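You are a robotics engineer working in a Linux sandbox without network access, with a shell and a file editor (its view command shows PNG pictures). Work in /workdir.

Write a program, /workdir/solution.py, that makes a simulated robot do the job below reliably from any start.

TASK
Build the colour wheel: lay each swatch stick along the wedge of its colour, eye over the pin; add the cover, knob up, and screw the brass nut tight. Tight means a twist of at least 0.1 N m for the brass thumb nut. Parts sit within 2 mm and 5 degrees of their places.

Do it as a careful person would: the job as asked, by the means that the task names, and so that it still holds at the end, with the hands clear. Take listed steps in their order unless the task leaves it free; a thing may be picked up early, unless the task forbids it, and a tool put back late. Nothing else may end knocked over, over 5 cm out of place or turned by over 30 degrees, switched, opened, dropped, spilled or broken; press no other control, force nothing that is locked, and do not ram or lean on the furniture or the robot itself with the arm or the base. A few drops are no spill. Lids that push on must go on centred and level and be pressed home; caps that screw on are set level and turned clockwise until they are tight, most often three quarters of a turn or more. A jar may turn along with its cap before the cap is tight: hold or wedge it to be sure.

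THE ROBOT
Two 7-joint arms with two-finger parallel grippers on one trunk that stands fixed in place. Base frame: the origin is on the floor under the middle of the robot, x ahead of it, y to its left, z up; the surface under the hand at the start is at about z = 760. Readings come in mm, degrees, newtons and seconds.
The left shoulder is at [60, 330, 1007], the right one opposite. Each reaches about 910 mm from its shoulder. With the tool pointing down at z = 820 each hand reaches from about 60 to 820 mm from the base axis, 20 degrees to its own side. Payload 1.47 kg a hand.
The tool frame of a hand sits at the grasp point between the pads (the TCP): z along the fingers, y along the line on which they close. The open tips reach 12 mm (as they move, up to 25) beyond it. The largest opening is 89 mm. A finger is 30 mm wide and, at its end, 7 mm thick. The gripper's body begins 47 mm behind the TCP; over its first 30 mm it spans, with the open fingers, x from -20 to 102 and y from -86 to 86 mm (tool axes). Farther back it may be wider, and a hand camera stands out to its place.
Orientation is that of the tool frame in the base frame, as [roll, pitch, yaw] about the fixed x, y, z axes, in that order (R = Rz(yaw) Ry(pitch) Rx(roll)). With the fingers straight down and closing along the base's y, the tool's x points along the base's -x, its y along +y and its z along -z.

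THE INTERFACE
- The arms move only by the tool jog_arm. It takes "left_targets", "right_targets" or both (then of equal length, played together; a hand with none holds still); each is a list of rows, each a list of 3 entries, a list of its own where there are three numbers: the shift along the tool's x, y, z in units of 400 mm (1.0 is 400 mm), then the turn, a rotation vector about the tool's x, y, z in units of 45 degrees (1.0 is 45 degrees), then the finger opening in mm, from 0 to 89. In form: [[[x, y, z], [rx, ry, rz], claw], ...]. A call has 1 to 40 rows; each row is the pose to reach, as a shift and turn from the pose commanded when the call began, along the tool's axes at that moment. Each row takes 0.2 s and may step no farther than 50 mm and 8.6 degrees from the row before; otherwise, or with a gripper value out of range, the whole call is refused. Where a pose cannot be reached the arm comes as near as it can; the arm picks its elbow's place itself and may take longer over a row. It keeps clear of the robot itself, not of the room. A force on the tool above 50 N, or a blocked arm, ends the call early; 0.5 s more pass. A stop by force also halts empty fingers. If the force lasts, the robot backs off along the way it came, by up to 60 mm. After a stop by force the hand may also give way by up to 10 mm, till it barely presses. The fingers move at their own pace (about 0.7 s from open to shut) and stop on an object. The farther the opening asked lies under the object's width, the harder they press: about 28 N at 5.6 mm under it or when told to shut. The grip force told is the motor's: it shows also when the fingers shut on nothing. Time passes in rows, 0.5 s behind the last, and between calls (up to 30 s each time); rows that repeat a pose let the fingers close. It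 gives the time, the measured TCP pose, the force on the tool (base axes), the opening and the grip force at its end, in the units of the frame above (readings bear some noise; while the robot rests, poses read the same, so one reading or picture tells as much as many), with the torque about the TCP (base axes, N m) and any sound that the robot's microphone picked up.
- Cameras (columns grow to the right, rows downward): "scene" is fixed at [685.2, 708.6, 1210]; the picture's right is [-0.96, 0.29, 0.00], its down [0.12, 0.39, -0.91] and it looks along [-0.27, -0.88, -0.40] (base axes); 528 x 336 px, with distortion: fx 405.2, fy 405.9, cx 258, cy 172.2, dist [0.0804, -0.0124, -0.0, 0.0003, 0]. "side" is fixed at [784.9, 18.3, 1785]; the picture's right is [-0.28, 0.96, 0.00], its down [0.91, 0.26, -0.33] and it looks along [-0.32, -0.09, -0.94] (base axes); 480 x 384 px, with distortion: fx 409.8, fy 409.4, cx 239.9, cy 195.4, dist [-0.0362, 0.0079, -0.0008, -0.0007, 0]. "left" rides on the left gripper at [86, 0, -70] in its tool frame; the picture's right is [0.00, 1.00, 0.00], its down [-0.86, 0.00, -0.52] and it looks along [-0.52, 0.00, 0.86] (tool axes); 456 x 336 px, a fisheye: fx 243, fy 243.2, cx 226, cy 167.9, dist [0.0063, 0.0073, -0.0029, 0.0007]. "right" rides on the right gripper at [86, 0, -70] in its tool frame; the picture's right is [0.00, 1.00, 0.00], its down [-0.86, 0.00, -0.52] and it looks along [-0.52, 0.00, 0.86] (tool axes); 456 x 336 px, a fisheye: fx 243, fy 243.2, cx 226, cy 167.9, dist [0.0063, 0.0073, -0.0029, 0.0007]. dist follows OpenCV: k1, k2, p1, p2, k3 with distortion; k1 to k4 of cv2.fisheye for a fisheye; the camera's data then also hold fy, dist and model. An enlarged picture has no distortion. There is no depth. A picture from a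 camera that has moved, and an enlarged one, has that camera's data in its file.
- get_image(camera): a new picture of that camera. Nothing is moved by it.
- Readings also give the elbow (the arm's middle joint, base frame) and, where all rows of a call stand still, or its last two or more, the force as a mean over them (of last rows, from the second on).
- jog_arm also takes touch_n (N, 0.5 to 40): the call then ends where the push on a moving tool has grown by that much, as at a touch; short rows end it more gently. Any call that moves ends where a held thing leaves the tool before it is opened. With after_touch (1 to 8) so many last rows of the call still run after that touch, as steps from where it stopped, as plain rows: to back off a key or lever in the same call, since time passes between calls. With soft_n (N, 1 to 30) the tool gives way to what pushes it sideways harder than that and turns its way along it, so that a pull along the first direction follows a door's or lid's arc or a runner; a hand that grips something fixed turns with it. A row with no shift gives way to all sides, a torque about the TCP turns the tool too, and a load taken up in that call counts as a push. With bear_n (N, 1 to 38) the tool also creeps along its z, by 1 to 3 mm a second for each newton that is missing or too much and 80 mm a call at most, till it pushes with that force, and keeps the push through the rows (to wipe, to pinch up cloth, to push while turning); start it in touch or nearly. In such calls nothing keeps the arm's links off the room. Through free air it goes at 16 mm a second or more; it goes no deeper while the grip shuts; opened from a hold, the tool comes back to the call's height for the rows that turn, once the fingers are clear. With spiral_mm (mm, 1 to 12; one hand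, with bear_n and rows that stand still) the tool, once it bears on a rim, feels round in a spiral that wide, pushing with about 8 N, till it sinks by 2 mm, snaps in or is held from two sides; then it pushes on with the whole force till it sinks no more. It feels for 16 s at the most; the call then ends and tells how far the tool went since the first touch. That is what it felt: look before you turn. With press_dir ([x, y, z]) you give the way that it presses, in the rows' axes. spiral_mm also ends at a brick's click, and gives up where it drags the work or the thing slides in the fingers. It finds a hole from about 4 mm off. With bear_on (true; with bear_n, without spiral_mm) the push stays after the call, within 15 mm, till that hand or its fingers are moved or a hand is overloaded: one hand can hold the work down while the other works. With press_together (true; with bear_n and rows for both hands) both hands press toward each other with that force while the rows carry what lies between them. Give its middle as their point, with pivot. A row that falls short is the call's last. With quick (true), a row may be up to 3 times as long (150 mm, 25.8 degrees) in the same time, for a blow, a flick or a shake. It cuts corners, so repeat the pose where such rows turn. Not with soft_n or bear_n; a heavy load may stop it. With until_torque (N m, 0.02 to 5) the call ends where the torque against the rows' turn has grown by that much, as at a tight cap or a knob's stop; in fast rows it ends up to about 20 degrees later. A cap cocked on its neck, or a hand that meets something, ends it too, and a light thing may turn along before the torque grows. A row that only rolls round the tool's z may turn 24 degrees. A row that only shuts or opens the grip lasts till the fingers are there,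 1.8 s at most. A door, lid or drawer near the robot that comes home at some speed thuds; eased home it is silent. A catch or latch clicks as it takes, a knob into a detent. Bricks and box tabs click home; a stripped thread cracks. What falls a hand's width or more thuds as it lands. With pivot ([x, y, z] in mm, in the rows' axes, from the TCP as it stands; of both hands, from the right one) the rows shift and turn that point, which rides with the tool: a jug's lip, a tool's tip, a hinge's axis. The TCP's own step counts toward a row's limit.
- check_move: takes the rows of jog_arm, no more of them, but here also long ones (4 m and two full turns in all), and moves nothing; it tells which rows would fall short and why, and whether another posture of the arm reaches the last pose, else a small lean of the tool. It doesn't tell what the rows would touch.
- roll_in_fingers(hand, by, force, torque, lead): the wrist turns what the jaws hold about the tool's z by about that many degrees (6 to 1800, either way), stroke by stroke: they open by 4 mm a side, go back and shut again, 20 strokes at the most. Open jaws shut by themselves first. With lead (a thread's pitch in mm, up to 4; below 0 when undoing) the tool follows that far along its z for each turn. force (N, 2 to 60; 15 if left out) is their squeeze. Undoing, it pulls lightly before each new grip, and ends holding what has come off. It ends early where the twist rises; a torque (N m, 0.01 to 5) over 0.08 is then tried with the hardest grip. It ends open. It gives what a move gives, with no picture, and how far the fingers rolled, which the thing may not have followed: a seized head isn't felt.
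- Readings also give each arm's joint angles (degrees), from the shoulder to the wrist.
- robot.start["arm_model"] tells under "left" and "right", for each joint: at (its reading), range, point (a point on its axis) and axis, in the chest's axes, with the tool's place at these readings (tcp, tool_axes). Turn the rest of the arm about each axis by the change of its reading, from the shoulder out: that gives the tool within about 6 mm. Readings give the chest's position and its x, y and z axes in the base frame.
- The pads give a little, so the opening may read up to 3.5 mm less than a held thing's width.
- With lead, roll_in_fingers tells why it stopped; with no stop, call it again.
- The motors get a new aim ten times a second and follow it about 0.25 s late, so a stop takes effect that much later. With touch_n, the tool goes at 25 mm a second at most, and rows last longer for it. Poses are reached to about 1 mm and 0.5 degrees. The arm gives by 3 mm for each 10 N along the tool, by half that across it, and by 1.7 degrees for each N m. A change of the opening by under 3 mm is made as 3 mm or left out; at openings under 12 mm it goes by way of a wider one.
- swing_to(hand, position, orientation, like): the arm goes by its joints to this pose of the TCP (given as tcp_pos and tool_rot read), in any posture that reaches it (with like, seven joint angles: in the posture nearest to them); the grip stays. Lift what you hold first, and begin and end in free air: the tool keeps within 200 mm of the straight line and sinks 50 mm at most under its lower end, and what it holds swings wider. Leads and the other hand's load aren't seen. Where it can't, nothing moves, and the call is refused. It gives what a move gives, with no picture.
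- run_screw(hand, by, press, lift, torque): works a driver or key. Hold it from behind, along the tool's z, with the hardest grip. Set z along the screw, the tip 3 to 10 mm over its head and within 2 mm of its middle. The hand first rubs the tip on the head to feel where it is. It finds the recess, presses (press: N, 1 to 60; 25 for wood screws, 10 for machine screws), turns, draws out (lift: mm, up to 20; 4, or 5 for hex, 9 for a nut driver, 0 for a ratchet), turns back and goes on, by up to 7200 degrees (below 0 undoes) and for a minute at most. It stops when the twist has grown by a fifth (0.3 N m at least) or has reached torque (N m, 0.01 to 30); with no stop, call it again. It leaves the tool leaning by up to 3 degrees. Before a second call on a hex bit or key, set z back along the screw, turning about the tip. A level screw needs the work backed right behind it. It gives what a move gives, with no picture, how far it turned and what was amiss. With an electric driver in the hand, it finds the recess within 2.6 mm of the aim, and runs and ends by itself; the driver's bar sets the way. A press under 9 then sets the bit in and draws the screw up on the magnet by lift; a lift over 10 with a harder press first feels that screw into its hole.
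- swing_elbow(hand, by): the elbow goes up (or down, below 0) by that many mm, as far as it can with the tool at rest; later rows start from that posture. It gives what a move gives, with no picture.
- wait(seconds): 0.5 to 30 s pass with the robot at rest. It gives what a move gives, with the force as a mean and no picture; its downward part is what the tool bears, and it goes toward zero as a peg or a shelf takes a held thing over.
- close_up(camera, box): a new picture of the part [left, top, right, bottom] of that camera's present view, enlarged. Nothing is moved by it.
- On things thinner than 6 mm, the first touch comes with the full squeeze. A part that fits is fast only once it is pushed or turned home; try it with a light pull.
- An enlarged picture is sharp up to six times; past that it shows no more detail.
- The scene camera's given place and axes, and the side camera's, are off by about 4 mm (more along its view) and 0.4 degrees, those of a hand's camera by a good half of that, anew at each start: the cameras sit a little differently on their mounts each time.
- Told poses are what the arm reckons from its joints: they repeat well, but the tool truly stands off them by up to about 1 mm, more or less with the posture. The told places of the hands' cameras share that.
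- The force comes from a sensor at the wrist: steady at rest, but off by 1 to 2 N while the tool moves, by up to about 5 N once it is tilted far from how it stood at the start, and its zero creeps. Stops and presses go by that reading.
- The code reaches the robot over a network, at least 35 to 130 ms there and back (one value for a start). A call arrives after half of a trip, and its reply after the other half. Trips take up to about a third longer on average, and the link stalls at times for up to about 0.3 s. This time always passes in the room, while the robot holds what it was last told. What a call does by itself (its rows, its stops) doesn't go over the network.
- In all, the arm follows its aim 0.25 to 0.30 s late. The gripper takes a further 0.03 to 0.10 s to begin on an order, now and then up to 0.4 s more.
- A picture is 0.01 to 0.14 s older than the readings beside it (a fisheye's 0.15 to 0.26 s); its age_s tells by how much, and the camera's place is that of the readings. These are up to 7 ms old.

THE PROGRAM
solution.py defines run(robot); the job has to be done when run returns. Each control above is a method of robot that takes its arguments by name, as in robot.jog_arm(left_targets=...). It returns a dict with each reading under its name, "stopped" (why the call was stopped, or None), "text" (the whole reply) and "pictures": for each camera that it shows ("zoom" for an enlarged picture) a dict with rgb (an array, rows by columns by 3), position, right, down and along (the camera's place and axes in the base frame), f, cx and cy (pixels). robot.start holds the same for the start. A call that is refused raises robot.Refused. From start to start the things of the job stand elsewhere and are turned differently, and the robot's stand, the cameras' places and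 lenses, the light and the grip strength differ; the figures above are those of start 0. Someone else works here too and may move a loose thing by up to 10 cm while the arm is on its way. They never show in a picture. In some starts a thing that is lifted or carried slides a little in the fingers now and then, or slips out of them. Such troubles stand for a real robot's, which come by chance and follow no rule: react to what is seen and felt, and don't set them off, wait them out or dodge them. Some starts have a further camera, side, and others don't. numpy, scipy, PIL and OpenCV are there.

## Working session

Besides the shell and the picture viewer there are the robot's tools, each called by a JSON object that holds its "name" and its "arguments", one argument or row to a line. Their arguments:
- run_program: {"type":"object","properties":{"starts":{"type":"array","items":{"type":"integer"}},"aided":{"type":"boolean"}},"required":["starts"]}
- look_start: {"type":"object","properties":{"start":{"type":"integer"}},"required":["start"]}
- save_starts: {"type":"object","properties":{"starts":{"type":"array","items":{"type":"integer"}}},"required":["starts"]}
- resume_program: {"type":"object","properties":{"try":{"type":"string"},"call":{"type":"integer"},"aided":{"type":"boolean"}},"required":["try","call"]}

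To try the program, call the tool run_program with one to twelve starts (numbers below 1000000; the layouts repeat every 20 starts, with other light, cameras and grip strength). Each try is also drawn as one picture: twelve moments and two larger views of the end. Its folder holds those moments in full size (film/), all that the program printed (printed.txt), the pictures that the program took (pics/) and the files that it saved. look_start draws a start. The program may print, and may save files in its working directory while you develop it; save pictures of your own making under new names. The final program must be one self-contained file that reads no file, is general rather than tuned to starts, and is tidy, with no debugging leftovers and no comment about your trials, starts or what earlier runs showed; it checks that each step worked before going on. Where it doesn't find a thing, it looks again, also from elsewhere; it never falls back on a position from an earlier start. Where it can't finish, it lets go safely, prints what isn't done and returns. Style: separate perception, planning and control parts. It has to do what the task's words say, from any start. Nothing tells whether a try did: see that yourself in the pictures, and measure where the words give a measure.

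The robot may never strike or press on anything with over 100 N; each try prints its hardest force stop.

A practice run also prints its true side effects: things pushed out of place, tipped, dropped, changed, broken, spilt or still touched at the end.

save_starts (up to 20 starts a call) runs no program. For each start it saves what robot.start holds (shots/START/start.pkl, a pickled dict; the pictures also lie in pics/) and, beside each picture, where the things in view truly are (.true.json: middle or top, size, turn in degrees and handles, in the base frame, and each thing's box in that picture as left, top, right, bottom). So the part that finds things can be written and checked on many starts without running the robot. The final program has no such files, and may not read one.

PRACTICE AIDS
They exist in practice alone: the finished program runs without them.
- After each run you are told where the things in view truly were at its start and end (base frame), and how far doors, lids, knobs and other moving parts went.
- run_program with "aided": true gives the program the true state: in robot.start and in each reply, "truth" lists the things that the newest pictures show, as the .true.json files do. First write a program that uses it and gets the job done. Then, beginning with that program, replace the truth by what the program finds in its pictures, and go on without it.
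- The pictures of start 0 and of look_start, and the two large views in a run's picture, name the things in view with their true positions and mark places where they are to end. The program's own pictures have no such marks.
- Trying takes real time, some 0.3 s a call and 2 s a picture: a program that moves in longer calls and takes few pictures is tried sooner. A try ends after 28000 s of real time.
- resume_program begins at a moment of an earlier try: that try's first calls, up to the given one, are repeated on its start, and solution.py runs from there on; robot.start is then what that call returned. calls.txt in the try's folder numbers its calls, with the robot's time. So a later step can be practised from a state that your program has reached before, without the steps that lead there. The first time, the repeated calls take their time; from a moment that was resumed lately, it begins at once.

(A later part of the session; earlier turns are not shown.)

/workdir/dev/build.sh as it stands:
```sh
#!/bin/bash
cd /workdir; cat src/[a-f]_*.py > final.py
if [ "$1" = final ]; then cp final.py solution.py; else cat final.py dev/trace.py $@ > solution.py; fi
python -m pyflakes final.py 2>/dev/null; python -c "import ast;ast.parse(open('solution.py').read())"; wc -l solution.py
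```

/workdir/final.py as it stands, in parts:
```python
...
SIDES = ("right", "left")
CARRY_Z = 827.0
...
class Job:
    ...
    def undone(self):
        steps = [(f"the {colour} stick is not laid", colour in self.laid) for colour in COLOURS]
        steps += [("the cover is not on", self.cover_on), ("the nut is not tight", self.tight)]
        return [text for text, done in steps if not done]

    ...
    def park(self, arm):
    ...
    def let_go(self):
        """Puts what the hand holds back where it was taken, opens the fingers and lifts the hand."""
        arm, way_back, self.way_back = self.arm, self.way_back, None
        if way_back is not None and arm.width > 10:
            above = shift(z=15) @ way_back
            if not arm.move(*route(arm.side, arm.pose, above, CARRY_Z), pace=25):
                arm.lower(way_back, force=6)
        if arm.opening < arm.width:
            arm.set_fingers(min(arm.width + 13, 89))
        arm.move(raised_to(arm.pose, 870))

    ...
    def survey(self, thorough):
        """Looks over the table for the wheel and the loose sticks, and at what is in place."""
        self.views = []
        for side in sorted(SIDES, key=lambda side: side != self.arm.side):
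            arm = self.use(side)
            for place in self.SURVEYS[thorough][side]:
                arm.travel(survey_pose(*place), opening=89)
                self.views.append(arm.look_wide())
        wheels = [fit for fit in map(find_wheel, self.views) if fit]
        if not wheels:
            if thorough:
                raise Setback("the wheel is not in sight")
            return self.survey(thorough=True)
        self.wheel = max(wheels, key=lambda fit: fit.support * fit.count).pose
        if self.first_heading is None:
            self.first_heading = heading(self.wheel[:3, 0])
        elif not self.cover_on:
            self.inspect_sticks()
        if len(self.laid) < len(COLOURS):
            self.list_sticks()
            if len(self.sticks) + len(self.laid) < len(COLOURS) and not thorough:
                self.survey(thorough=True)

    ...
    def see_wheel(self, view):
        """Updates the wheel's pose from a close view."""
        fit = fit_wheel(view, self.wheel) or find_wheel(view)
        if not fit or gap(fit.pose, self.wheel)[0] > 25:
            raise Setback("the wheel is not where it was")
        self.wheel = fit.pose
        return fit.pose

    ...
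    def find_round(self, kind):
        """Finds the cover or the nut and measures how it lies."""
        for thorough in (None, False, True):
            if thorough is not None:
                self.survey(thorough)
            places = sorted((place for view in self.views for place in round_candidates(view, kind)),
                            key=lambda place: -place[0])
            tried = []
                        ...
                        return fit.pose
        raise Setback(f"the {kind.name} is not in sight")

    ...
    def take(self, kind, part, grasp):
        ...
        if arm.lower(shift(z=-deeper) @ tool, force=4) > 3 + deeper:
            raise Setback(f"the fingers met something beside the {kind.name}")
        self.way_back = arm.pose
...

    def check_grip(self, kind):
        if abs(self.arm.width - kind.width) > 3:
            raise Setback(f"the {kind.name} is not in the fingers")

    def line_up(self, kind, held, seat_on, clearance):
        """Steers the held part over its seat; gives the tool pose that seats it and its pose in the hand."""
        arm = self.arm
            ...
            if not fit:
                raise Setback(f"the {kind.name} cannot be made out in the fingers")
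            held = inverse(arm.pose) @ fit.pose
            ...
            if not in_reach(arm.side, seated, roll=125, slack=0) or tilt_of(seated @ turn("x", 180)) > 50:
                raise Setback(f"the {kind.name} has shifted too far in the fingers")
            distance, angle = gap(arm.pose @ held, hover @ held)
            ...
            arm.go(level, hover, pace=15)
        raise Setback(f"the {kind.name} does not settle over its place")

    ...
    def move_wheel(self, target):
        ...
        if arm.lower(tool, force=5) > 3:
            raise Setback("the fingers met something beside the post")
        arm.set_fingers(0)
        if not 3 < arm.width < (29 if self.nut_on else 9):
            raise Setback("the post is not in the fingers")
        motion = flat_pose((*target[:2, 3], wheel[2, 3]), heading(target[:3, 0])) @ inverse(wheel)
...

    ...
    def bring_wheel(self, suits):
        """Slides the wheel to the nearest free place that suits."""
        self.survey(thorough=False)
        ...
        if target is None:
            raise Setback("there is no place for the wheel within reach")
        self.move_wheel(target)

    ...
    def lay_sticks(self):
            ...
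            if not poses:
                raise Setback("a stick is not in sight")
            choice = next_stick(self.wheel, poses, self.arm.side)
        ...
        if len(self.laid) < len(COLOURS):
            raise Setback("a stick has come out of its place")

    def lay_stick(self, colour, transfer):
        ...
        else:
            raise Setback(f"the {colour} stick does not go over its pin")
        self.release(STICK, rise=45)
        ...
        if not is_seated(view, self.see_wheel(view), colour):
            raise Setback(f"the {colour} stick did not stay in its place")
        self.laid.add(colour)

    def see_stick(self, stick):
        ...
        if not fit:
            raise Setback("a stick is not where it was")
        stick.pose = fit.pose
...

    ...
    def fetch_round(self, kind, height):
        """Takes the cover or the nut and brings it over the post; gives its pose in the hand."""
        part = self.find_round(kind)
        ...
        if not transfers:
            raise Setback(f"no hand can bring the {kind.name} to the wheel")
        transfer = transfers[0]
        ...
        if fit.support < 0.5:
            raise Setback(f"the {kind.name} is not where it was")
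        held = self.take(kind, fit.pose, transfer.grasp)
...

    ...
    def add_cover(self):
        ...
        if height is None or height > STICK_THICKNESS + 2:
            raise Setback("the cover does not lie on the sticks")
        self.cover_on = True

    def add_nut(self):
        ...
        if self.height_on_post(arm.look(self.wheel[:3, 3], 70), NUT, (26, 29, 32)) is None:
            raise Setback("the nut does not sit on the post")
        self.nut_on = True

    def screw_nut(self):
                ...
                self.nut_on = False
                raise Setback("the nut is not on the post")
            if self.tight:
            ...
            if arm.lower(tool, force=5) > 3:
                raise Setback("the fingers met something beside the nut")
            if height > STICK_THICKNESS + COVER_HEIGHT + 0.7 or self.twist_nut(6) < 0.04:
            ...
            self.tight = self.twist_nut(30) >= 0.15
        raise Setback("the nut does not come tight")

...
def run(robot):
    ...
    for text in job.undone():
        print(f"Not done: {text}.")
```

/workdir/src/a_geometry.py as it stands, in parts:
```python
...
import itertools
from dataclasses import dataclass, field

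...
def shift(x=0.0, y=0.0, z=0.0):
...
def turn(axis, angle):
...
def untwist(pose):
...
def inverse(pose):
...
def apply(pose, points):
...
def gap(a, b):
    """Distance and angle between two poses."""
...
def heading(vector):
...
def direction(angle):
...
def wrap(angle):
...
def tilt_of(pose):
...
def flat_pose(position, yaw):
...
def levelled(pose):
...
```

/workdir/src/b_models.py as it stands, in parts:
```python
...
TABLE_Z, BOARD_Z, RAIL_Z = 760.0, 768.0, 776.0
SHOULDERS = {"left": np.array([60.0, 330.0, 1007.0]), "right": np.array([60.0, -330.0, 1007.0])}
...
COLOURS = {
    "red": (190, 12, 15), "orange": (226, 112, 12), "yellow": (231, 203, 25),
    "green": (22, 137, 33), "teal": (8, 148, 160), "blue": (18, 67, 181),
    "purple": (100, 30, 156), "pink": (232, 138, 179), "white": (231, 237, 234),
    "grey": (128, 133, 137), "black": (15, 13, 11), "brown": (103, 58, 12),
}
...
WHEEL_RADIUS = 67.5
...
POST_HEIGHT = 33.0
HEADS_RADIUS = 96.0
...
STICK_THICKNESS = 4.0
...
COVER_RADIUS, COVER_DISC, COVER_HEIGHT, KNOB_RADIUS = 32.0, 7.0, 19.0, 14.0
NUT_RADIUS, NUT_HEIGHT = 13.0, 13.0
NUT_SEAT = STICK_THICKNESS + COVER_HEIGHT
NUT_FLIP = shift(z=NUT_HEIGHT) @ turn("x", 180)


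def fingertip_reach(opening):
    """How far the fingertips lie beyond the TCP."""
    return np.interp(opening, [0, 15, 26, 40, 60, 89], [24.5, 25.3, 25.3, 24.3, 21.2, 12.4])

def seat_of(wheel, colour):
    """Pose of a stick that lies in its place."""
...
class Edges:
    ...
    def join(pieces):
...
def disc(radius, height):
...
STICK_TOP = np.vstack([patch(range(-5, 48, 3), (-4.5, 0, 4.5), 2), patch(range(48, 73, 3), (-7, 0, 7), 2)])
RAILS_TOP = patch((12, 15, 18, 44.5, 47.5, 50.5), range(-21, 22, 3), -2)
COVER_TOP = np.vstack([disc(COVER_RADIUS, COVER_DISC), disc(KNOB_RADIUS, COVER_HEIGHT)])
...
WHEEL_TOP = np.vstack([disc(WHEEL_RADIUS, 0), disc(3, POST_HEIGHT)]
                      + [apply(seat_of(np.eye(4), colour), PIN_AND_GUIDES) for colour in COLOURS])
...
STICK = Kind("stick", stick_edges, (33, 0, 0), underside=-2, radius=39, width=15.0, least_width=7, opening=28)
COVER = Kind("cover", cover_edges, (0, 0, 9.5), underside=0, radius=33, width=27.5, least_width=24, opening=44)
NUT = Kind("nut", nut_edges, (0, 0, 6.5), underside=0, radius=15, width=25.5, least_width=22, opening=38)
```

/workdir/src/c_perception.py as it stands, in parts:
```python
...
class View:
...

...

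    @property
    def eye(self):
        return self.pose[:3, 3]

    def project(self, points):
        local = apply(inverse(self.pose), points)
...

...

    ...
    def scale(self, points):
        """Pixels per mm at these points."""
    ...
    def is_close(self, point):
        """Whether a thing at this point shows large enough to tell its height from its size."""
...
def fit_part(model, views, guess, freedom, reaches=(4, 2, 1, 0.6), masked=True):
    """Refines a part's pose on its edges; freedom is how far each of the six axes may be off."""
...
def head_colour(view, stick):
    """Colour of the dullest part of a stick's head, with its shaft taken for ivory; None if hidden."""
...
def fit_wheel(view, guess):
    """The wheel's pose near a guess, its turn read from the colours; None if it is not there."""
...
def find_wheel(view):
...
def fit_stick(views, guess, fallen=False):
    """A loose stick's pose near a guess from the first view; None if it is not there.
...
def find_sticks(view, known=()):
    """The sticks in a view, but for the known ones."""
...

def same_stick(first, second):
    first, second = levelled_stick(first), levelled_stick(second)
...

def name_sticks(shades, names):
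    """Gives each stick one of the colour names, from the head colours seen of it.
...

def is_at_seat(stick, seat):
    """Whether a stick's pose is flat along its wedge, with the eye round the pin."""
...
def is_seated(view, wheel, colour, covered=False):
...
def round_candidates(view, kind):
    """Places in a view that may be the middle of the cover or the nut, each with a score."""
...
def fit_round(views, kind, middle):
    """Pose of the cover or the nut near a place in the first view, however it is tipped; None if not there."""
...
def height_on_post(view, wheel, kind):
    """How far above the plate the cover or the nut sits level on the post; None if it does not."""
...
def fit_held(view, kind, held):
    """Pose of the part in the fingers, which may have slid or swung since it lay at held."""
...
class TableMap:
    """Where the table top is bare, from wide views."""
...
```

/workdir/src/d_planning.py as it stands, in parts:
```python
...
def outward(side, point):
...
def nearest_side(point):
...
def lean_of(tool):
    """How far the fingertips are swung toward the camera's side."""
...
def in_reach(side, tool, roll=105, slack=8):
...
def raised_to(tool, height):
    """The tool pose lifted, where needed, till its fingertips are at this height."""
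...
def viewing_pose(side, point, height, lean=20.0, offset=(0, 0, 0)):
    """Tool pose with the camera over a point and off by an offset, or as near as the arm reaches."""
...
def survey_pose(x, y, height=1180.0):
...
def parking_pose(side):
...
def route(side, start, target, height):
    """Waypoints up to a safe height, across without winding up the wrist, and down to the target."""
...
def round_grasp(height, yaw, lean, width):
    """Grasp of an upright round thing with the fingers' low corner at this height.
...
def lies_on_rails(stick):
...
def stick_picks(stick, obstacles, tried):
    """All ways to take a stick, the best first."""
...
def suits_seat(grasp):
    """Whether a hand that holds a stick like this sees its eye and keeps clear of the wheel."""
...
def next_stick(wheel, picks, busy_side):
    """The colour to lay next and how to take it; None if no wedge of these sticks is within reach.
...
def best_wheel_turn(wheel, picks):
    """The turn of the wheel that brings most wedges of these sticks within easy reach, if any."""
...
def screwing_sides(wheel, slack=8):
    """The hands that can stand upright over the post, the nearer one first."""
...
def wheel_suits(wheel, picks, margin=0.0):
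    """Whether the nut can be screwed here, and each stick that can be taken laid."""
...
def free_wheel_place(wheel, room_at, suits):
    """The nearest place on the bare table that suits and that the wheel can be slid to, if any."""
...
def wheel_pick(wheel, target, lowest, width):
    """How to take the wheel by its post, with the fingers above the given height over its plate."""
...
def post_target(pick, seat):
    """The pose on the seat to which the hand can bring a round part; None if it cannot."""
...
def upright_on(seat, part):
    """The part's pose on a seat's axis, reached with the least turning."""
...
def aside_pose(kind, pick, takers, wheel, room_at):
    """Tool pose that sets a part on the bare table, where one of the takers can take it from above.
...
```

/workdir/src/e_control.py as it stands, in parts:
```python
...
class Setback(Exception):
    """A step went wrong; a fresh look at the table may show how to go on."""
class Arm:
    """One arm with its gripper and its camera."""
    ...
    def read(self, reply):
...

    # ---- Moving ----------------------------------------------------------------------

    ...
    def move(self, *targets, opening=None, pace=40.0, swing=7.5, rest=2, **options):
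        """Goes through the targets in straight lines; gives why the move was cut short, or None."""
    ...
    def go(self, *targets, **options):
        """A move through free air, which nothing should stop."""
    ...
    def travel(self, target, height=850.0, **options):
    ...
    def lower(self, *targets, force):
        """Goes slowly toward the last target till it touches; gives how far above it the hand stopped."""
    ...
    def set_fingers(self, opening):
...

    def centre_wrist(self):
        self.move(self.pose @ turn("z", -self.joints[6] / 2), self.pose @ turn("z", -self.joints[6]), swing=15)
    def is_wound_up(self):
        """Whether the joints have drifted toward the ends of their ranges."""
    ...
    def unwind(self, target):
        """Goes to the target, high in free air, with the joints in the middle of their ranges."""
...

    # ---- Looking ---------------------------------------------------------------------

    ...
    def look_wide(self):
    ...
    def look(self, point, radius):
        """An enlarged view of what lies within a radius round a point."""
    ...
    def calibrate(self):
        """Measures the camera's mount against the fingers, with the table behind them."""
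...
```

```bash
cd /workdir; cat > src/f_job.py <<'E'


# ======================================================================================
# The job
# ======================================================================================

@dataclass(eq=False)
class LooseStick:
    """A stick that is not yet in its place, with the colours that its head has shown."""
    pose: np.ndarray
    shades: list = field(default_factory=list)

    @property
    def middle(self):
        return apply(self.pose, STICK.middle)

    def note_colour(self, view, pose):
        shade = head_colour(view, pose)
        if shade is not None:
            self.shades.append(shade)


class Scene:
    """What is known about the table and how far the work has come."""

    def __init__(self):
        self.wide_views, self.close_views = [], []
        self.wheel, self.first_heading = None, None
        self.sticks, self.rail_places = [], []
        self.laid, self.cover_on, self.nut_on, self.tight = set(), False, False, False
        self.handled = set()

    def missing(self):
        return [colour for colour in COLOURS if colour not in self.laid]

    def undone(self):
        steps = [(f"the {colour} stick is not laid", colour in self.laid) for colour in COLOURS]
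        steps += [("the cover is not on", self.cover_on), ("the nut is not tight", self.tight)]
        return [text for text, done in steps if not done]

    def see_wheel(self, view):
        """Updates the wheel's pose from a close view."""
        fit = fit_wheel(view, self.wheel) or find_wheel(view)
        if not fit or gap(fit.pose, self.wheel)[0] > 25:
            raise Setback("the wheel is not where it was")
        self.wheel = fit.pose
        return fit.pose

    def list_sticks(self):
        """Lists the loose sticks that the views show, those seen best first."""
        seats = [seat_of(self.wheel, colour) for colour in self.laid]
        sightings = [(fit, view) for view in self.wide_views + self.close_views for fit in find_sticks(view, seats)]
        self.sticks = []
        for fit, view in sorted(sightings, key=lambda sighting: -sighting[0].support):
            stick = next((stick for stick in self.sticks if same_stick(fit.pose, stick.pose)), LooseStick(fit.pose))
            stick.note_colour(view, fit.pose)
            if stick.shades and stick not in self.sticks:
                self.sticks.append(stick)

    def named_sticks(self):
        """The loose sticks by colour, and how sure each name is."""
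        if not self.sticks:
            return {}, {}
        named = name_sticks([stick.shades for stick in self.sticks], self.missing())
        return ({colour: self.sticks[index] for colour, (index, _) in named.items()},
                {colour: margin for colour, (_, margin) in named.items()})

    def is_stray(self, stick):
        """Whether a stick lies elsewhere than where one was laid out."""
        places = self.rail_places or [stick.pose]
        return not lies_on_rails(stick.pose) or all(max(gap(stick.pose, place)) > 5 for place in places)

    def is_on_wheel(self, points):
        return np.hypot(*apply(inverse(self.wheel), points).reshape(-1, 3)[:, :2].T).min() < HEADS_RADIUS

    def obstacles(self, but):
        """Points on the tops of the things that are known, but for one."""
        clouds = [apply(self.wheel, WHEEL_TOP)]
        clouds += [apply(seat_of(self.wheel, colour), STICK_TOP) for colour in self.laid]
        clouds += [apply(stick.pose, STICK_TOP) for stick in self.sticks if stick is not but]
        clouds += [apply(place, RAILS_TOP) for place in self.rail_places]
        if self.cover_on and but is not COVER:
            clouds.append(apply(self.wheel @ shift(z=STICK_THICKNESS), COVER_TOP))
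        return np.vstack(clouds)

    def room(self, vacated=()):
        return TableMap(self.wide_views).room(vacated)


class Job:
    """Looks, plans and acts, step by step; after a setback it takes stock and goes on from there."""
    SURVEYS = ({"left": [(660, 300), (660, 30)], "right": [(660, -200), (660, -480)]},
               {"left": [(560, 400), (560, 100), (730, 100), (730, 400)],
                "right": [(730, -450), (710, -150), (560, -150), (560, -450)]})
    PATIENCE = 6
    SURE_NAME = 45.0

    def __init__(self, robot):
        self.robot, self.scene = robot, Scene()
        self.arms = {side: Arm(robot, side) for side in SIDES}
        self.arm = self.arms["right"]
        self.way_back, self.last_seen, self.tried = None, None, []
        self.stalled = 0

    def run(self):
        fewest = len(self.scene.undone())
        while self.scene.undone() and self.stalled < self.PATIENCE:
            self.attempt(self.prepare, self.take_stock, self.clear_wheel, self.lay_sticks,
                         self.add_cover, self.add_nut, self.screw_nut)
            self.attempt(self.let_go)
            left = len(self.scene.undone())
            self.stalled, fewest = (0, left) if left < fewest else (self.stalled + 1, fewest)
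        self.attempt(self.arm.park)

    def attempt(self, *steps):
        try:
            for step in steps:
                step()
        except (Setback, self.robot.Refused) as setback:
            print(f"Setback: {setback}.")

    # ---- Hands -----------------------------------------------------------------------

    def prepare(self):
        """Brings the arms into an easy posture and measures their cameras' mounts."""
        if self.scene.wheel is None:
            for arm in self.arms.values():
                arm.unwind(parking_pose(arm.side))
        for side, x in itertools.product(SIDES, (820, 760, 680)):
            if not self.arms[side].calibrated:
                self.use(side).travel(viewing_pose(side, (x, SHOULDERS[side][1], TABLE_Z), 300, lean=35))
                self.arm.calibrate()

    def use(self, side):
        """Takes up one arm, which is empty, and puts the other out of its way."""
        if self.arm.side != side or self.arm.is_wound_up():
            self.arm.park()
        self.arm = self.arms[side]
        return self.arm

    def let_go(self):
        """Puts what the hand holds back where it was taken, opens the fingers and lifts the hand."""
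        arm, way_back, self.way_back = self.arm, self.way_back, None
        if way_back is not None:
            arm.set_fingers(arm.opening)
            above = shift(z=15) @ way_back
            if arm.width > 4 and not arm.move(*route(arm.side, arm.pose, above, CARRY_Z), pace=25):
                arm.lower(way_back, force=6)
            self.last_seen = np.r_[arm.fingertips[:2], BOARD_Z]
        if arm.opening < arm.width + 4:
            arm.set_fingers(min(arm.width + 12, 89))
        arm.move(raised_to(arm.pose, 870))

    # ---- Looking ---------------------------------------------------------------------

    def take_stock(self):
        """Finds the wheel, sees what is in place on it and lists the loose sticks."""
        scene = self.scene
        scene.wide_views, scene.close_views = [], []
        self.survey(self.SURVEYS[0])
        wheels = [fit for fit in map(find_wheel, scene.wide_views) if fit]
        if not wheels:
            self.survey(self.SURVEYS[1])
            wheels = [fit for fit in map(find_wheel, scene.wide_views) if fit]
        if not wheels:
            raise Setback("the wheel is not in sight")
        scene.wheel = max(wheels, key=lambda fit: fit.support * fit.count).pose
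        if scene.first_heading is None:
            scene.first_heading = heading(scene.wheel[:3, 0])
        if scene.handled:
            scene.close_views += self.inspect_wheel()
        if self.last_seen is not None:
            scene.close_views.append(self.look_at(self.last_seen, 110, 240, self.change_of_view()))
        if scene.missing() and not self.count_sticks() and COVER not in scene.handled:
            self.search_further()
            self.count_sticks()

    def change_of_view(self):
        """An offset for the camera that differs each time the work has not come on."""
        return 25 * min(self.stalled, 1) * direction(137.0 * self.stalled)

    def survey(self, places):
        for side in sorted(SIDES, key=lambda side: side != self.arm.side):
            for place in places[side]:
                self.use(side).travel(survey_pose(*(place + self.change_of_view()[:2])), opening=89)
                self.scene.wide_views.append(self.arm.look_wide())

    def search_further(self):
        """Looks over the table from more places, and closely all round where a thing was lost."""
        self.survey(self.SURVEYS[1])
        if self.last_seen is not None:
            for step in 80 * direction(np.arange(0, 360, 72) + 30.0 * self.stalled):
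                self.scene.close_views.append(self.look_at(self.last_seen + step, 110, 240))

    def look_at(self, point, radius, height, offset=(0, 0, 0), side=None):
        arm = self.use(side or nearest_side(point))
        arm.travel(viewing_pose(arm.side, point, height, 25, offset), opening=89, height=860)
        return arm.look(point, radius)

    def inspect_wheel(self):
        """Looks at the wheel from two sides and notes what is in place on it; gives the views."""
        scene, views, laid = self.scene, [], set()
        centre = scene.wheel[:3, 3]
        heights = {COVER: None, NUT: None}
        for across in (-30, 30):
            view = self.look_at(centre, 100, 230, across * direction(outward(nearest_side(centre), centre) + 90))
            wheel = scene.see_wheel(view)
            for kind in scene.handled & set(heights):
                heights[kind] = heights[kind] or height_on_post(view, wheel, kind)
            laid |= {colour for colour in COLOURS if is_seated(view, wheel, colour, bool(heights[COVER]))}
            views.append(view)
        scene.cover_on = bool(heights[COVER]) and heights[COVER] < STICK_THICKNESS + 2
        scene.nut_on = scene.cover_on and bool(heights[NUT])
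        if not scene.nut_on:
            scene.laid = laid - misnamed(views, scene.wheel, laid)
        return views

    def count_sticks(self):
        """Lists the loose sticks and measures those that have strayed; gives whether all are there."""
        scene = self.scene
        scene.list_sticks()
        sighted, scene.sticks = scene.sticks, []
        for stick in sighted:
            if len(scene.sticks) < len(scene.missing()) and (not scene.is_stray(stick) or self.measure_stick(stick)):
                if not any(same_stick(stick.pose, other.pose) for other in scene.sticks):
                    scene.sticks.append(stick)
        if not scene.handled:
            scene.rail_places = [stick.pose for stick in scene.sticks if lies_on_rails(stick.pose)]
        return len(scene.sticks) == len(scene.missing())

    def measure_stick(self, stick, side=None):
        """Measures a stick's pose and colour from both its sides; gives whether it is there."""
        views = [self.look_at(stick.middle, 62, 200, across * levelled(stick.pose)[:3, 1], side)
                 for across in (-55, 55)]
        fit = locate_stick(views, stick.pose)
        if fit:
            stick.pose = fit.pose
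            for view in views:
                stick.note_colour(view, fit.pose)
        return bool(fit)

    def find_round(self, kind):
        """Finds the cover or the nut, looking again as far as needed, and measures how it lies."""
        scene, known = self.scene, []
        for look_again in (lambda: None, self.take_stock, self.search_further):
            look_again()
            views = [view for view in scene.wide_views + scene.close_views if view not in known]
            places = sorted((place for view in views for place in round_candidates(view, kind)),
                            key=lambda place: -place[0])
            known, visited = known + views, []
            for _, middle in places:
                if len(visited) < 4 and all(np.linalg.norm(middle - other) > 15 for other in visited):
                    visited.append(middle)
                    fit = self.measure_round(kind, middle)
                    if fit:
                        return fit.pose
        raise Setback(f"the {kind.name} is not in sight")

    def measure_round(self, kind, middle):
        views = []
        for across in (-45, 45):
            offset = across * direction(outward(nearest_side(middle), middle) + 90)
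            views.append(self.look_at(middle, kind.radius + 22, 215, offset))
            fit = fit_round(views, kind, middle)
            if not fit:
                return None
        return fit

    # ---- Taking and setting down -----------------------------------------------------

    def hover(self, pick):
        self.use(pick.side).travel(shift(z=45) @ pick.tool, opening=pick.opening, height=CARRY_Z + 10)

    def take(self, kind, pick):
        """From above a part, shuts the fingers on it and lifts it; gives its pose in the hand."""
        arm = self.arm
        self.tried.append(pick.tool)
        self.scene.handled.add(kind)
        self.last_seen = apply(pick.part, kind.middle)
        if arm.lower(shift(z=30) @ pick.tool, pick.tool, force=4) > pick.margin:
            raise Setback(f"the fingers met something beside the {kind.name}")
        self.way_back = arm.pose
        arm.set_fingers(0)
        self.check_grip(kind)
        arm.go(raised_to(arm.pose, CARRY_Z), pace=15, rest=0)
        self.check_grip(kind)
        return inverse(self.way_back) @ pick.part

    def check_grip(self, kind):
        if not kind.least_width < self.arm.width < kind.width + 3:
            raise Setback(f"the {kind.name} is not in the fingers")

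    def carry(self, tool):
        self.arm.travel(raised_to(tool, CARRY_Z), height=CARRY_Z, pace=30)

    def line_up(self, kind, held, seat_on, clearance):
        """Steers the held part over its seat; gives the tool pose that seats it and its pose in the hand."""
        arm = self.arm
        for _ in range(6):
            self.check_grip(kind)
            part = arm.pose @ held
            view = arm.look(apply(part, (14, 0, 0)), 44) if kind is STICK else arm.look(part[:3, 3], 62)
            wheel = self.scene.see_wheel(view)
            fit = fit_held(view, kind, held)
            if not fit:
                raise Setback(f"the {kind.name} cannot be made out in the fingers")
            held = inverse(arm.pose) @ fit.pose
            seated = seat_on(wheel, fit.pose) @ inverse(held)
            hover = shift(z=clearance) @ seated
            if not in_reach(arm.side, seated, roll=125, slack=0) or tilt_of(seated @ turn("x", 180)) > 52:
                raise Setback(f"the {kind.name} has shifted too far in the fingers")
            distance, angle = gap(arm.pose @ held, hover @ held)
            if distance < 1.0 and angle < 1.5:
                return seated, held
            arm.go(shift(z=max(0.0, arm.pose[2, 3] - hover[2, 3])) @ hover, hover, pace=15)
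        raise Setback(f"the {kind.name} does not settle over its place")

    def release(self, opening):
        self.arm.set_fingers(opening)
        self.way_back, self.last_seen = None, self.arm.fingertips
        self.arm.go(shift(z=48) @ self.arm.pose, pace=15)

    def put_aside(self, kind, picks, takers):
        """Sets a part on the bare table, where it is out of the way and easy to take."""
        room_at = self.scene.room()
        plans = ((pick, aside_pose(kind, pick, takers, self.scene.wheel, room_at)) for pick in picks[:10])
        pick, tool = next(((pick, tool) for pick, tool in plans if tool is not None), (None, None))
        if pick is None:
            raise Setback(f"no hand can take the {kind.name} from where it lies")
        self.hover(pick)
        self.take(kind, pick)
        self.carry(tool)
        self.arm.lower(shift(z=-2) @ tool, force=4)
        self.release(pick.opening)
        self.take_stock()

    # ---- The wheel -------------------------------------------------------------------

    def move_wheel(self, target):
        """Takes the wheel by its post, or by the nut on it, and sets it down as asked."""
        scene = self.scene
        width = NUT.width if scene.nut_on else 6.0
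        pick = wheel_pick(levelled(scene.wheel), target, NUT_SEAT + 1.5 if scene.cover_on else 11.5, width)
        if not pick:
            raise Setback("the wheel is out of reach")
        self.hover(pick)
        arm = self.arm
        wheel = levelled(scene.see_wheel(arm.look(scene.wheel[:3, 3], 75)))
        if arm.lower(shift(z=30) @ wheel @ pick.grasp, wheel @ pick.grasp, force=5) > pick.margin:
            raise Setback("the fingers met something beside the post")
        arm.set_fingers(0)
        if abs(arm.width - width) > 3:
            raise Setback("the post is not in the fingers")
        motion = flat_pose((*target[:2, 3], wheel[2, 3]), heading(target[:3, 0])) @ inverse(wheel)
        start, end, lift = arm.pose, motion @ arm.pose, shift(z=0 if scene.nut_on else 5)
        arm.go(lift @ start, lift @ start, lift @ end, lift @ end, end, pace=4, swing=6)
        arm.set_fingers(pick.opening)
        arm.go(shift(z=55) @ arm.pose)
        scene.wheel = motion @ wheel
        scene.see_wheel(arm.look(scene.wheel[:3, 3], 75))

    def turn_wheel(self, angle):
        self.move_wheel(levelled(self.scene.wheel) @ turn("z", np.clip(angle, -170, 170)))

    def bring_wheel(self, suits):
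        """Slides the wheel to the nearest free place that suits."""
        self.take_stock()
        scene = self.scene
        vacated = [(scene.wheel[:3, 3], WHEEL_RADIUS + 11)]
        vacated += [(apply(seat_of(scene.wheel, colour), (u, 0, 0)), 17) for colour in scene.laid for u in (52, 66)]
        target = free_wheel_place(levelled(scene.wheel), scene.room(vacated), suits)
        if target is None:
            raise Setback("there is no place for the wheel within reach")
        self.move_wheel(target)

    def bring_post_in_reach(self):
        if not screwing_sides(self.scene.wheel, 4):
            self.bring_wheel(lambda wheel: screwing_sides(wheel, 20))

    def clear_wheel(self):
        """Takes off a nut or cover that lies on the wheel while sticks are not in their places."""
        scene = self.scene
        for kind, top in ((NUT, disc(NUT_RADIUS, 0)), (COVER, COVER_TOP)):
            if scene.missing() and kind in scene.handled:
                part = self.find_round(kind)
                if scene.is_on_wheel(apply(part, top)):
                    self.put_aside(kind, self.round_picks(kind, part), screwing_sides(scene.wheel) or SIDES)

    # ---- The sticks ------------------------------------------------------------------

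    def lay_sticks(self):
        """Lays all sticks, leaves the wheel turned as it stood and checks the lot."""
        scene = self.scene
        if scene.cover_on and not scene.missing():
            return
        for _ in range(3 * len(scene.missing()) + 4):
            if scene.missing():
                self.work_on_sticks()
        if scene.missing():
            raise Setback("the sticks do not get laid")
        self.bring_post_in_reach()
        for _ in range(3):
            angle = wrap(scene.first_heading - heading(scene.wheel[:3, 0]))
            if abs(angle) > 10:
                self.turn_wheel(angle)
        self.inspect_wheel()
        if scene.missing():
            raise Setback("a stick has come out of its place")

    def work_on_sticks(self):
        """Takes the next step with the sticks: lays one, moves one aside or moves the wheel."""
        scene = self.scene
        sticks, _ = scene.named_sticks()
        if not sticks:
            raise Setback("a stick is not in sight")
        for colour, stick in sticks.items():
            if is_at_seat(stick.pose, seat_of(scene.wheel, colour)):
                scene.sticks.remove(stick)
                return scene.laid.add(colour)
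        in_the_way = {colour: stick for colour, stick in sticks.items()
                      if scene.is_stray(stick) and scene.is_on_wheel(apply(stick.pose, STICK_TOP))}
        picks = {colour: stick_picks(stick.pose, scene.obstacles(but=stick), self.tried)
                 for colour, stick in (in_the_way or sticks).items()}
        fitting = {colour: [pick for pick in ways if suits_seat(pick.grasp)] for colour, ways in picks.items()}
        choice = next_stick(scene.wheel, fitting, self.arm.side) if len(in_the_way) < 2 else None
        if choice:
            self.lay_stick(*choice)
        elif in_the_way or not any(fitting.values()):
            ways = sorted(sum(picks.values(), []), key=lambda pick: pick.cost - 10 * pick.tool[2, 3])
            self.put_aside(STICK, ways, [nearest_side(scene.wheel[:3, 3])])
        elif not wheel_suits(scene.wheel, fitting):
            self.bring_wheel(lambda wheel: wheel_suits(wheel, fitting, margin=12))
        else:
            angle = best_wheel_turn(levelled(scene.wheel), fitting)
            if angle is None:
                raise Setback("a wedge lies out of reach")
            self.turn_wheel(angle)

    def reach_for_stick(self, colour, pick):
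        """Brings the hand over a stick and makes sure of it; gives the corrected pick, or None to plan anew."""
        scene = self.scene
        stick = scene.named_sticks()[0][colour]
        if not scene.is_stray(stick):
            self.hover(pick)
            view = self.arm.look(stick.middle, 56)
            fit = fit_stick([view], stick.pose)
            if fit and fit.support > 0.78 and lies_on_rails(fit.pose) and max(gap(fit.pose, pick.part)) < 8:
                stick.note_colour(view, fit.pose)
                sticks, margins = scene.named_sticks()
                if sticks.get(colour) is stick and margins[colour] > self.SURE_NAME:
                    return replace(pick, part=fit.pose)
        if not self.measure_stick(stick, pick.side):
            raise Setback("a stick is not where it was")
        if scene.named_sticks()[0].get(colour) is not stick or max(gap(stick.pose, pick.part)) > 3:
            return None
        pick = replace(pick, part=stick.pose)
        self.hover(pick)
        return pick

    def lay_stick(self, colour, pick):
        scene = self.scene
        pick = self.reach_for_stick(colour, pick)
        if not pick:
            return
        arm, held = self.arm, self.take(STICK, pick)
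        self.carry(seat_of(scene.wheel, colour) @ inverse(held))
        for _ in range(3):
            seated, held = self.line_up(STICK, held, lambda wheel, part: seat_of(wheel, colour), clearance=10.5)
            arm.lower(shift(z=10) @ seated, shift(z=-0.5) @ seated, force=4)
            view = arm.look(apply(arm.pose @ held, (14, 0, 0)), 44)
            if is_seated(view, scene.see_wheel(view), colour):
                break
            arm.go(shift(z=16) @ seated, pace=10)
        else:
            raise Setback(f"the {colour} stick does not go over its pin")
        self.release(min(arm.width + 13, STICK.opening))
        view = arm.look(apply(seat_of(scene.wheel, colour), (22, 0, 0)), 58)
        if not is_seated(view, scene.see_wheel(view), colour):
            raise Setback(f"the {colour} stick did not stay in its place")
        scene.sticks.remove(scene.named_sticks()[0][colour])
        scene.laid.add(colour)

    # ---- The cover and the nut -------------------------------------------------------

    def round_picks(self, kind, part):
        room_at = self.scene.room([(apply(part, kind.middle), kind.radius + 4)])
        return round_picks(kind, part, self.scene.obstacles(but=kind), room_at, self.tried)

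    def fetch_round(self, kind, height):
        """Takes the cover or the nut and brings it over the post; gives its pose in the hand."""
        scene = self.scene
        for _ in range(4):
            self.bring_post_in_reach()
            picks = self.round_picks(kind, self.find_round(kind))
            seat = levelled(scene.wheel) @ shift(z=height)
            pick = next((pick for pick in picks if post_target(pick, seat) is not None), None)
            if pick:
                break
            self.put_aside(kind, picks, screwing_sides(scene.wheel, 4))
        else:
            raise Setback(f"no hand can bring the {kind.name} to the wheel")
        self.hover(pick)
        view = self.arm.look(apply(pick.part, kind.middle), kind.radius + 12)
        fit = fit_part(kind.edges, [view], pick.part, (4, 4, 1, 1, 1, 0.01))
        if fit.support < 0.5:
            raise Setback(f"the {kind.name} is not where it was")
        held = self.take(kind, replace(pick, part=fit.pose))
        self.carry(shift(z=POST_HEIGHT + 5 - height) @ post_target(pick, seat) @ inverse(held))
        return held

    def set_on_post(self, kind, height, clearance, force, short):
        """Lowers the cover or the nut onto the post; gives the height at which it is then seen, if level."""
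        held, arm = self.fetch_round(kind, height), self.arm
        for _ in range(3):
            seated, held = self.line_up(
                kind, held, lambda wheel, part: upright_on(wheel @ shift(z=height), part), clearance)
            if arm.lower(shift(z=clearance - 1) @ seated, shift(z=-1) @ seated, force=force) < short:
                self.release(kind.opening)
                return self.see_on_post(kind)
            arm.go(shift(z=clearance + 1) @ seated, pace=10)
        raise Setback(f"the {kind.name} does not go on the post")

    def see_on_post(self, kind):
        view = self.arm.look(self.scene.wheel[:3, 3], 70)
        return height_on_post(view, self.scene.see_wheel(view), kind)

    def add_cover(self):
        if not self.scene.cover_on:
            height = self.set_on_post(COVER, STICK_THICKNESS, clearance=32, force=7, short=18)
            if height is None or height > STICK_THICKNESS + 2:
                raise Setback("the cover does not lie on the sticks")
            self.scene.cover_on = True

    def add_nut(self):
        if not self.scene.nut_on:
            if self.set_on_post(NUT, NUT_START, clearance=8, force=4, short=4) is None:
                raise Setback("the nut does not sit on the post")
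            self.scene.nut_on = True

    def screw_nut(self):
        """Runs the nut down and tightens it, till the twist and its height both show that it is home."""
        self.bring_post_in_reach()
        scene, twists = self.scene, [0.0]
        for _ in range(8):
            arm = self.use((screwing_sides(scene.wheel, 0) or SIDES)[0])
            yaw = outward(arm.side, scene.wheel[:3, 3]) - heading(scene.wheel[:3, 0])
            arm.travel(levelled(scene.wheel) @ round_grasp(66, yaw, 0, NUT.width), opening=NUT.opening, height=835)
            height = self.see_on_post(NUT)
            if height is None:
                raise Setback("the nut is not on the post")
            firm = twists[-1] >= FIRM_TWIST or min(twists[-2:]) >= LEAST_TWIST
            if firm and height < NUT_SEAT + 1.3:
                scene.tight = True
                return
            tool = levelled(scene.wheel) @ round_grasp(max(height, NUT_SEAT) + 3, yaw, 0, NUT.width)
            if arm.lower(shift(z=20) @ tool, tool, force=5) > 3:
                raise Setback("the fingers met something beside the nut")
            if firm:
                arm.roll(-400, lead=-NUT_PITCH)
                arm.set_fingers(NUT.opening)
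                raise Setback("the nut has jammed short of its seat")
            if twists[-1] < 0.04:
                turns = (max(height, NUT_SEAT) - NUT_SEAT) / NUT_PITCH
                arm.roll(min(1080, 360 * turns + 250), lead=NUT_PITCH, torque=FIRM_TWIST)
            twists.append(self.twist_nut())
        raise Setback("the nut does not come tight")

    def twist_nut(self):
        """Turns the nut on in small steps, by one stroke at most; gives the twist that it bore."""
        arm, twists = self.arm, [0.0, 0.0]
        arm.set_fingers(NUT.opening)
        arm.centre_wrist()
        unloaded = arm.torque[2]
        arm.set_fingers(0)
        self.check_grip(NUT)
        while len(twists) < 18 and np.mean(twists[-3:]) < FIRM_TWIST + 0.01:
            arm.go(arm.pose @ turn("z", 3), rest=0)
            twists.append(arm.torque[2] - unloaded)
        arm.set_fingers(NUT.opening)
        return np.convolve(twists, np.ones(3) / 3, "valid").max()


def run(robot):
    job = Job(robot)
    job.run()
    for text in job.scene.undone():
        print(f"Not done: {text}.")
E
python - <<'E'
import re
def sub(f,a,b):
    s=open(f).read(); assert s.count(a)==1,(f,a,s.count(a)); open(f,'w').write(s.replace(a,b))
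sub('src/a_geometry.py','import dataclass, field','import dataclass, field, replace')
sub('src/b_models.py','NUT_SEAT = STICK_THICKNESS + COVER_HEIGHT\nNUT_FLIP = shift(z=NUT_HEIGHT) @ turn("x", 180)\n',
'''NUT_FLIP = shift(z=NUT_HEIGHT) @ turn("x", 180)

# The nut's height over the plate where its thread takes and where it is home; twists in N m.
NUT_START, NUT_SEAT, NUT_PITCH = 28.0, STICK_THICKNESS + COVER_HEIGHT, 1.0
LEAST_TWIST, FIRM_TWIST = 0.115, 0.15
''')
sub('src/c_perception.py','def same_stick(first, second):','''def locate_stick(views, guess):
    """A stick's pose from close views from several sides, when it is known only roughly."""
    fit = fit_stick(views, guess, fallen=True)
    if fit and fit.support > 0.75:
        return fit
    middle = apply(guess, STICK.middle)
    near = [seen.pose for seen in find_sticks(views[0]) if np.linalg.norm(apply(seen.pose, STICK.middle) - middle) < 25]
    fits = [fit, *(fit_stick(views, pose, fallen=True) for pose in near)]
    return max(filter(None, fits), key=lambda fit: fit.support, default=None)


def same_stick(first, second):''')
sub('src/c_perception.py','def is_at_seat(stick, seat):','''def misnamed(views, wheel, colours):
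    """Those of the wedges of these colours on which the stick clearly has another's colour."""
    shades = {colour: [head_colour(view, seat_of(wheel, colour)) for view in views] for colour in colours}
    shades = {colour: seen for colour, seen in shades.items() if all(shade is not None for shade in seen)}
    named = name_sticks(list(shades.values()), list(COLOURS)) if shades else {}
    return {list(shades)[index] for name, (index, margin) in named.items()
            if name != list(shades)[index] and margin > 60}


def is_at_seat(stick, seat):''')
sub('src/e_control.py','''    # ---- Moving ----''','''    @property
    def fingertips(self):
        return apply(self.pose, (0, 0, fingertip_reach(self.width)))

    # ---- Moving ----''')
sub('src/e_control.py','''    def centre_wrist(self):''','''    def roll(self, angle, **options):
        """Turns what lies between the fingers, stroke by stroke."""
        self.read(self.robot.roll_in_fingers(hand=self.side, by=float(angle), force=15, **options))
        self.opening = self.width

    def centre_wrist(self):''')
sub('src/e_control.py','''    # ---- Looking ----''','''    def park(self):
        """Goes out of the other arm's way, and unwinds the joints if they need it."""
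        home = parking_pose(self.side)
        if gap(self.pose, home)[0] > 10 and not self.is_wound_up():
            self.move(*route(self.side, self.pose, home, 900))
        if gap(self.pose, home)[0] > 10 or self.is_wound_up():
            self.move(raised_to(self.pose, 910))
            if self.fingertips[2] < 880:
                raise Setback(f"the {self.side} arm cannot rise")
            self.unwind(home)

    # ---- Looking ----''')
E
cat > dev/trace.py <<'E'


# ---- development tracing (not part of the final program) ----
import pickle, time, traceback
_LOG = []
_T = {}
_J = {}
def _P(*a): print(*[np.round(x, 2) if isinstance(x, (np.ndarray, float, np.floating)) else x for x in a], file=_F, flush=True)
_F = open('trace.txt', 'w')
class _Robot:
    def __init__(s, r): s.r = r; s.start = r.start; s.Refused = r.Refused; s.n = 0
    def __getattr__(s, name):
        def call(**k):
            s.n += 1
            rep = getattr(s.r, name)(**k)
            if rep.get('truth'): _T.update({t['name']: t for t in rep['truth']})
            if name not in ('close_up', 'get_image'):
                ex = [l for l in rep['text'].split('\n') if l and not l.startswith(('left_', 'right_', 'chest', 'clock', 'left joints', 'right joints'))]
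                ex = [l for l in ex if 'changed by as much' not in l]
                if ex: _P('   #%d' % s.n, name, ' | '.join(ex)[:300])
                for side in SIDES: _J.setdefault(side, []).append(rep[side + '_joint angles'])
            return rep
        return call
def _wrap(owner, name, show):
    f = owner[name] if isinstance(owner, dict) else getattr(owner, name)
    def g(*a, **k):
        r = f(*a, **k)
        try: show(r, *a, **k)
        except Exception as e: _P('trace error', name, repr(e))
        return r
    if isinstance(owner, dict): owner[name] = g
    else: setattr(owner, name, g)
def _enter(name, show=lambda *a, **k: '', owner=None):
    owner = owner or Job
    f = getattr(owner, name)
    def g(self, *a, **k):
        _P('#%d' % self.robot.n, name, show(*a, **k))
        return f(self, *a, **k)
    setattr(owner, name, g)
def _keep(v, arm, *a):
    v.index = len(_LOG)
    _LOG.append(dict(call=arm.robot.n, side=arm.side, pic=dict(rgb=v.image.astype(np.uint8), f=v.focal, cx=v.centre[0], cy=v.centre[1]), tool=v.tool, mount=arm.mount, width=v.opening, truth=dict(_T), fits=[]))
def _fit(tag):
    def show(r, v, *a, **k):
        vs = v if isinstance(v, list) else [v]; v = vs[0]
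        kind = next((x.name for x in a if isinstance(x, Kind)), tag)
        if r:
            for u in vs: _LOG[u.index]['fits'].append((kind, r.pose))
        if r and tag == 'held':
            d = untwist(inverse(v.tool @ a[1]) @ r.pose); _P('     v%d held' % v.index, 'sup', r.support, r.count, 'd', d)
        elif r and (v.is_close(r.pose[:3, 3]) or tag == 'wheel'): _P('     v%d' % v.index + '+' * (len(vs) - 1), kind, 'sup', r.support, r.count, r.pose[:3, 3], 'yaw', heading(r.pose[:3, 0]), 'tilt', tilt_of(r.pose))
        elif not r and (tag != 'stick' or len(vs) > 1 or not k): _P('     v%d' % v.index, kind, 'NONE')
    return show
_wrap(Arm, 'look', _keep); _wrap(Arm, 'look_wide', _keep)
_G = globals()
_wrap(_G, 'fit_wheel', _fit('wheel')); _wrap(_G, 'fit_stick', _fit('stick')); _wrap(_G, 'fit_held', _fit('held')); _wrap(_G, 'fit_round', _fit('round'))
_wrap(_G, 'is_seated', lambda r, v, w, c, *a: _P('     v%d seated' % v.index, c, r) if v.scale(w[:3, 3]) > 2.9 else None)
_wrap(_G, 'calibrate_mount', lambda r, *a: _P('   mount', r[0][:3, 3], r[1]))
_wrap(_G, 'height_on_post', lambda r, v, w, kind: _P('     v%d height' % v.index, kind.name, r))
_wrap(_G, 'misnamed', lambda r, *a: r and _P('   MISNAMED', r))
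_wrap(Arm, 'lower', lambda r, arm, *a, **k: _P('     lower left', r, 'F', arm.force))
_wrap(Arm, 'set_fingers', lambda r, arm, o: _P('     grip', arm.width, 'F', arm.force) if o == 0 else None)
def _sticks(r, job):
    s, m = job.scene.named_sticks()
    _P('   sticks', len(job.scene.sticks), r, {c: (*np.round(s[c].pose[:3, 3]).astype(int).tolist(), int(m[c])) for c in s})
_wrap(Job, 'count_sticks', _sticks)
_wrap(Job, 'inspect_wheel', lambda r, job: _P('   inspected: missing', job.scene.missing(), job.scene.cover_on, job.scene.nut_on))
_enter('lay_stick', lambda c, p: f'{c} {p.side} cost {p.cost:.0f}')
_enter('move_wheel', lambda t: f'{t[:2, 3].round()} {heading(t[:3, 0]):.0f}')
_enter('take', lambda k, p: f'{k.name} {p.side} lean {lean_of(p.grasp):.0f}/{lean_of(p.tool):.0f} facing {p.grasp[0, 0]:.1f} open {p.opening} tip {apply(p.grasp, (0, 0, 25)).round(1)}')
_enter('put_aside', lambda k, p, t: f'{k.name} {len(p)} {t}')
_enter('unwind', lambda t: '', Arm)
for _n in ('take_stock', 'search_further', 'add_cover', 'add_nut', 'screw_nut', 'let_go', 'inspect_wheel', 'bring_wheel', 'measure_stick'): _enter(_n)
_wrap(Job, 'twist_nut', lambda r, job: _P('     twist', r, 'F', job.arm.force, _brief('brass thumb nut'), _brief('colour wheel base')))
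def _brief(n):
    t = _T.get(n); return t and (t.get('centre'), t.get('yaw'), t.get('tilt'))
_wrap(Job, 'let_go', lambda r, job: _P('     hand', job.arm.side, job.arm.fingertips, job.arm.joints))
def _odd(r, job):
    if _T: _P('   truth odd', {n.split()[0 if 'swatch' in n else -1]: _brief(n) for n, t in _T.items() if ('swatch' in n or 'cover' in n or 'nut' in n or 'base' in n) and 'centre' in t and not ('swatch' in n and t['tilt'] < 2 and t['centre'][2] in (778, 782))})
_wrap(Job, 'take_stock', _odd)
_init = Setback.__init__
def _setback(self, text): _P('   SETBACK', text, [f.name for f in traceback.extract_stack()[:-1] if f.name not in ('g', 'run', 'attempt', '<module>')][-4:]); _init(self, text)
Setback.__init__ = _setback
Job.PATIENCE = 3
_run = run
def _finish(t0):
    for side, j in _J.items(): _P('joints', side, np.min(j, 0), np.max(j, 0))
    _P('END real', time.time() - t0, 'cpu', time.process_time()); pickle.dump(_LOG, open('log.pkl', 'wb'))
def run(robot):
    t0 = time.time()
    try: _run(_Robot(robot))
    except Exception: traceback.print_exc(); traceback.print_exc(file=_F)
    finally: _finish(t0)
E
cat > dev/sum.sh <<'E'
#!/bin/bash
# brief trace: odd events with some context
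for d in runs/$1_start${2:-*}; do echo "== $d"; grep -E -B${3:-0} 'SETBACK|MISNAMED|INJECT|Error|put_aside|search_further|bring_wheel|stopped|fall short|out of reach|twist |trace error|END' $d/trace.txt | cut -c1-${4:-200} | head -${5:-30}; done
E
dev/build.sh
```

```text
1953 solution.py
```

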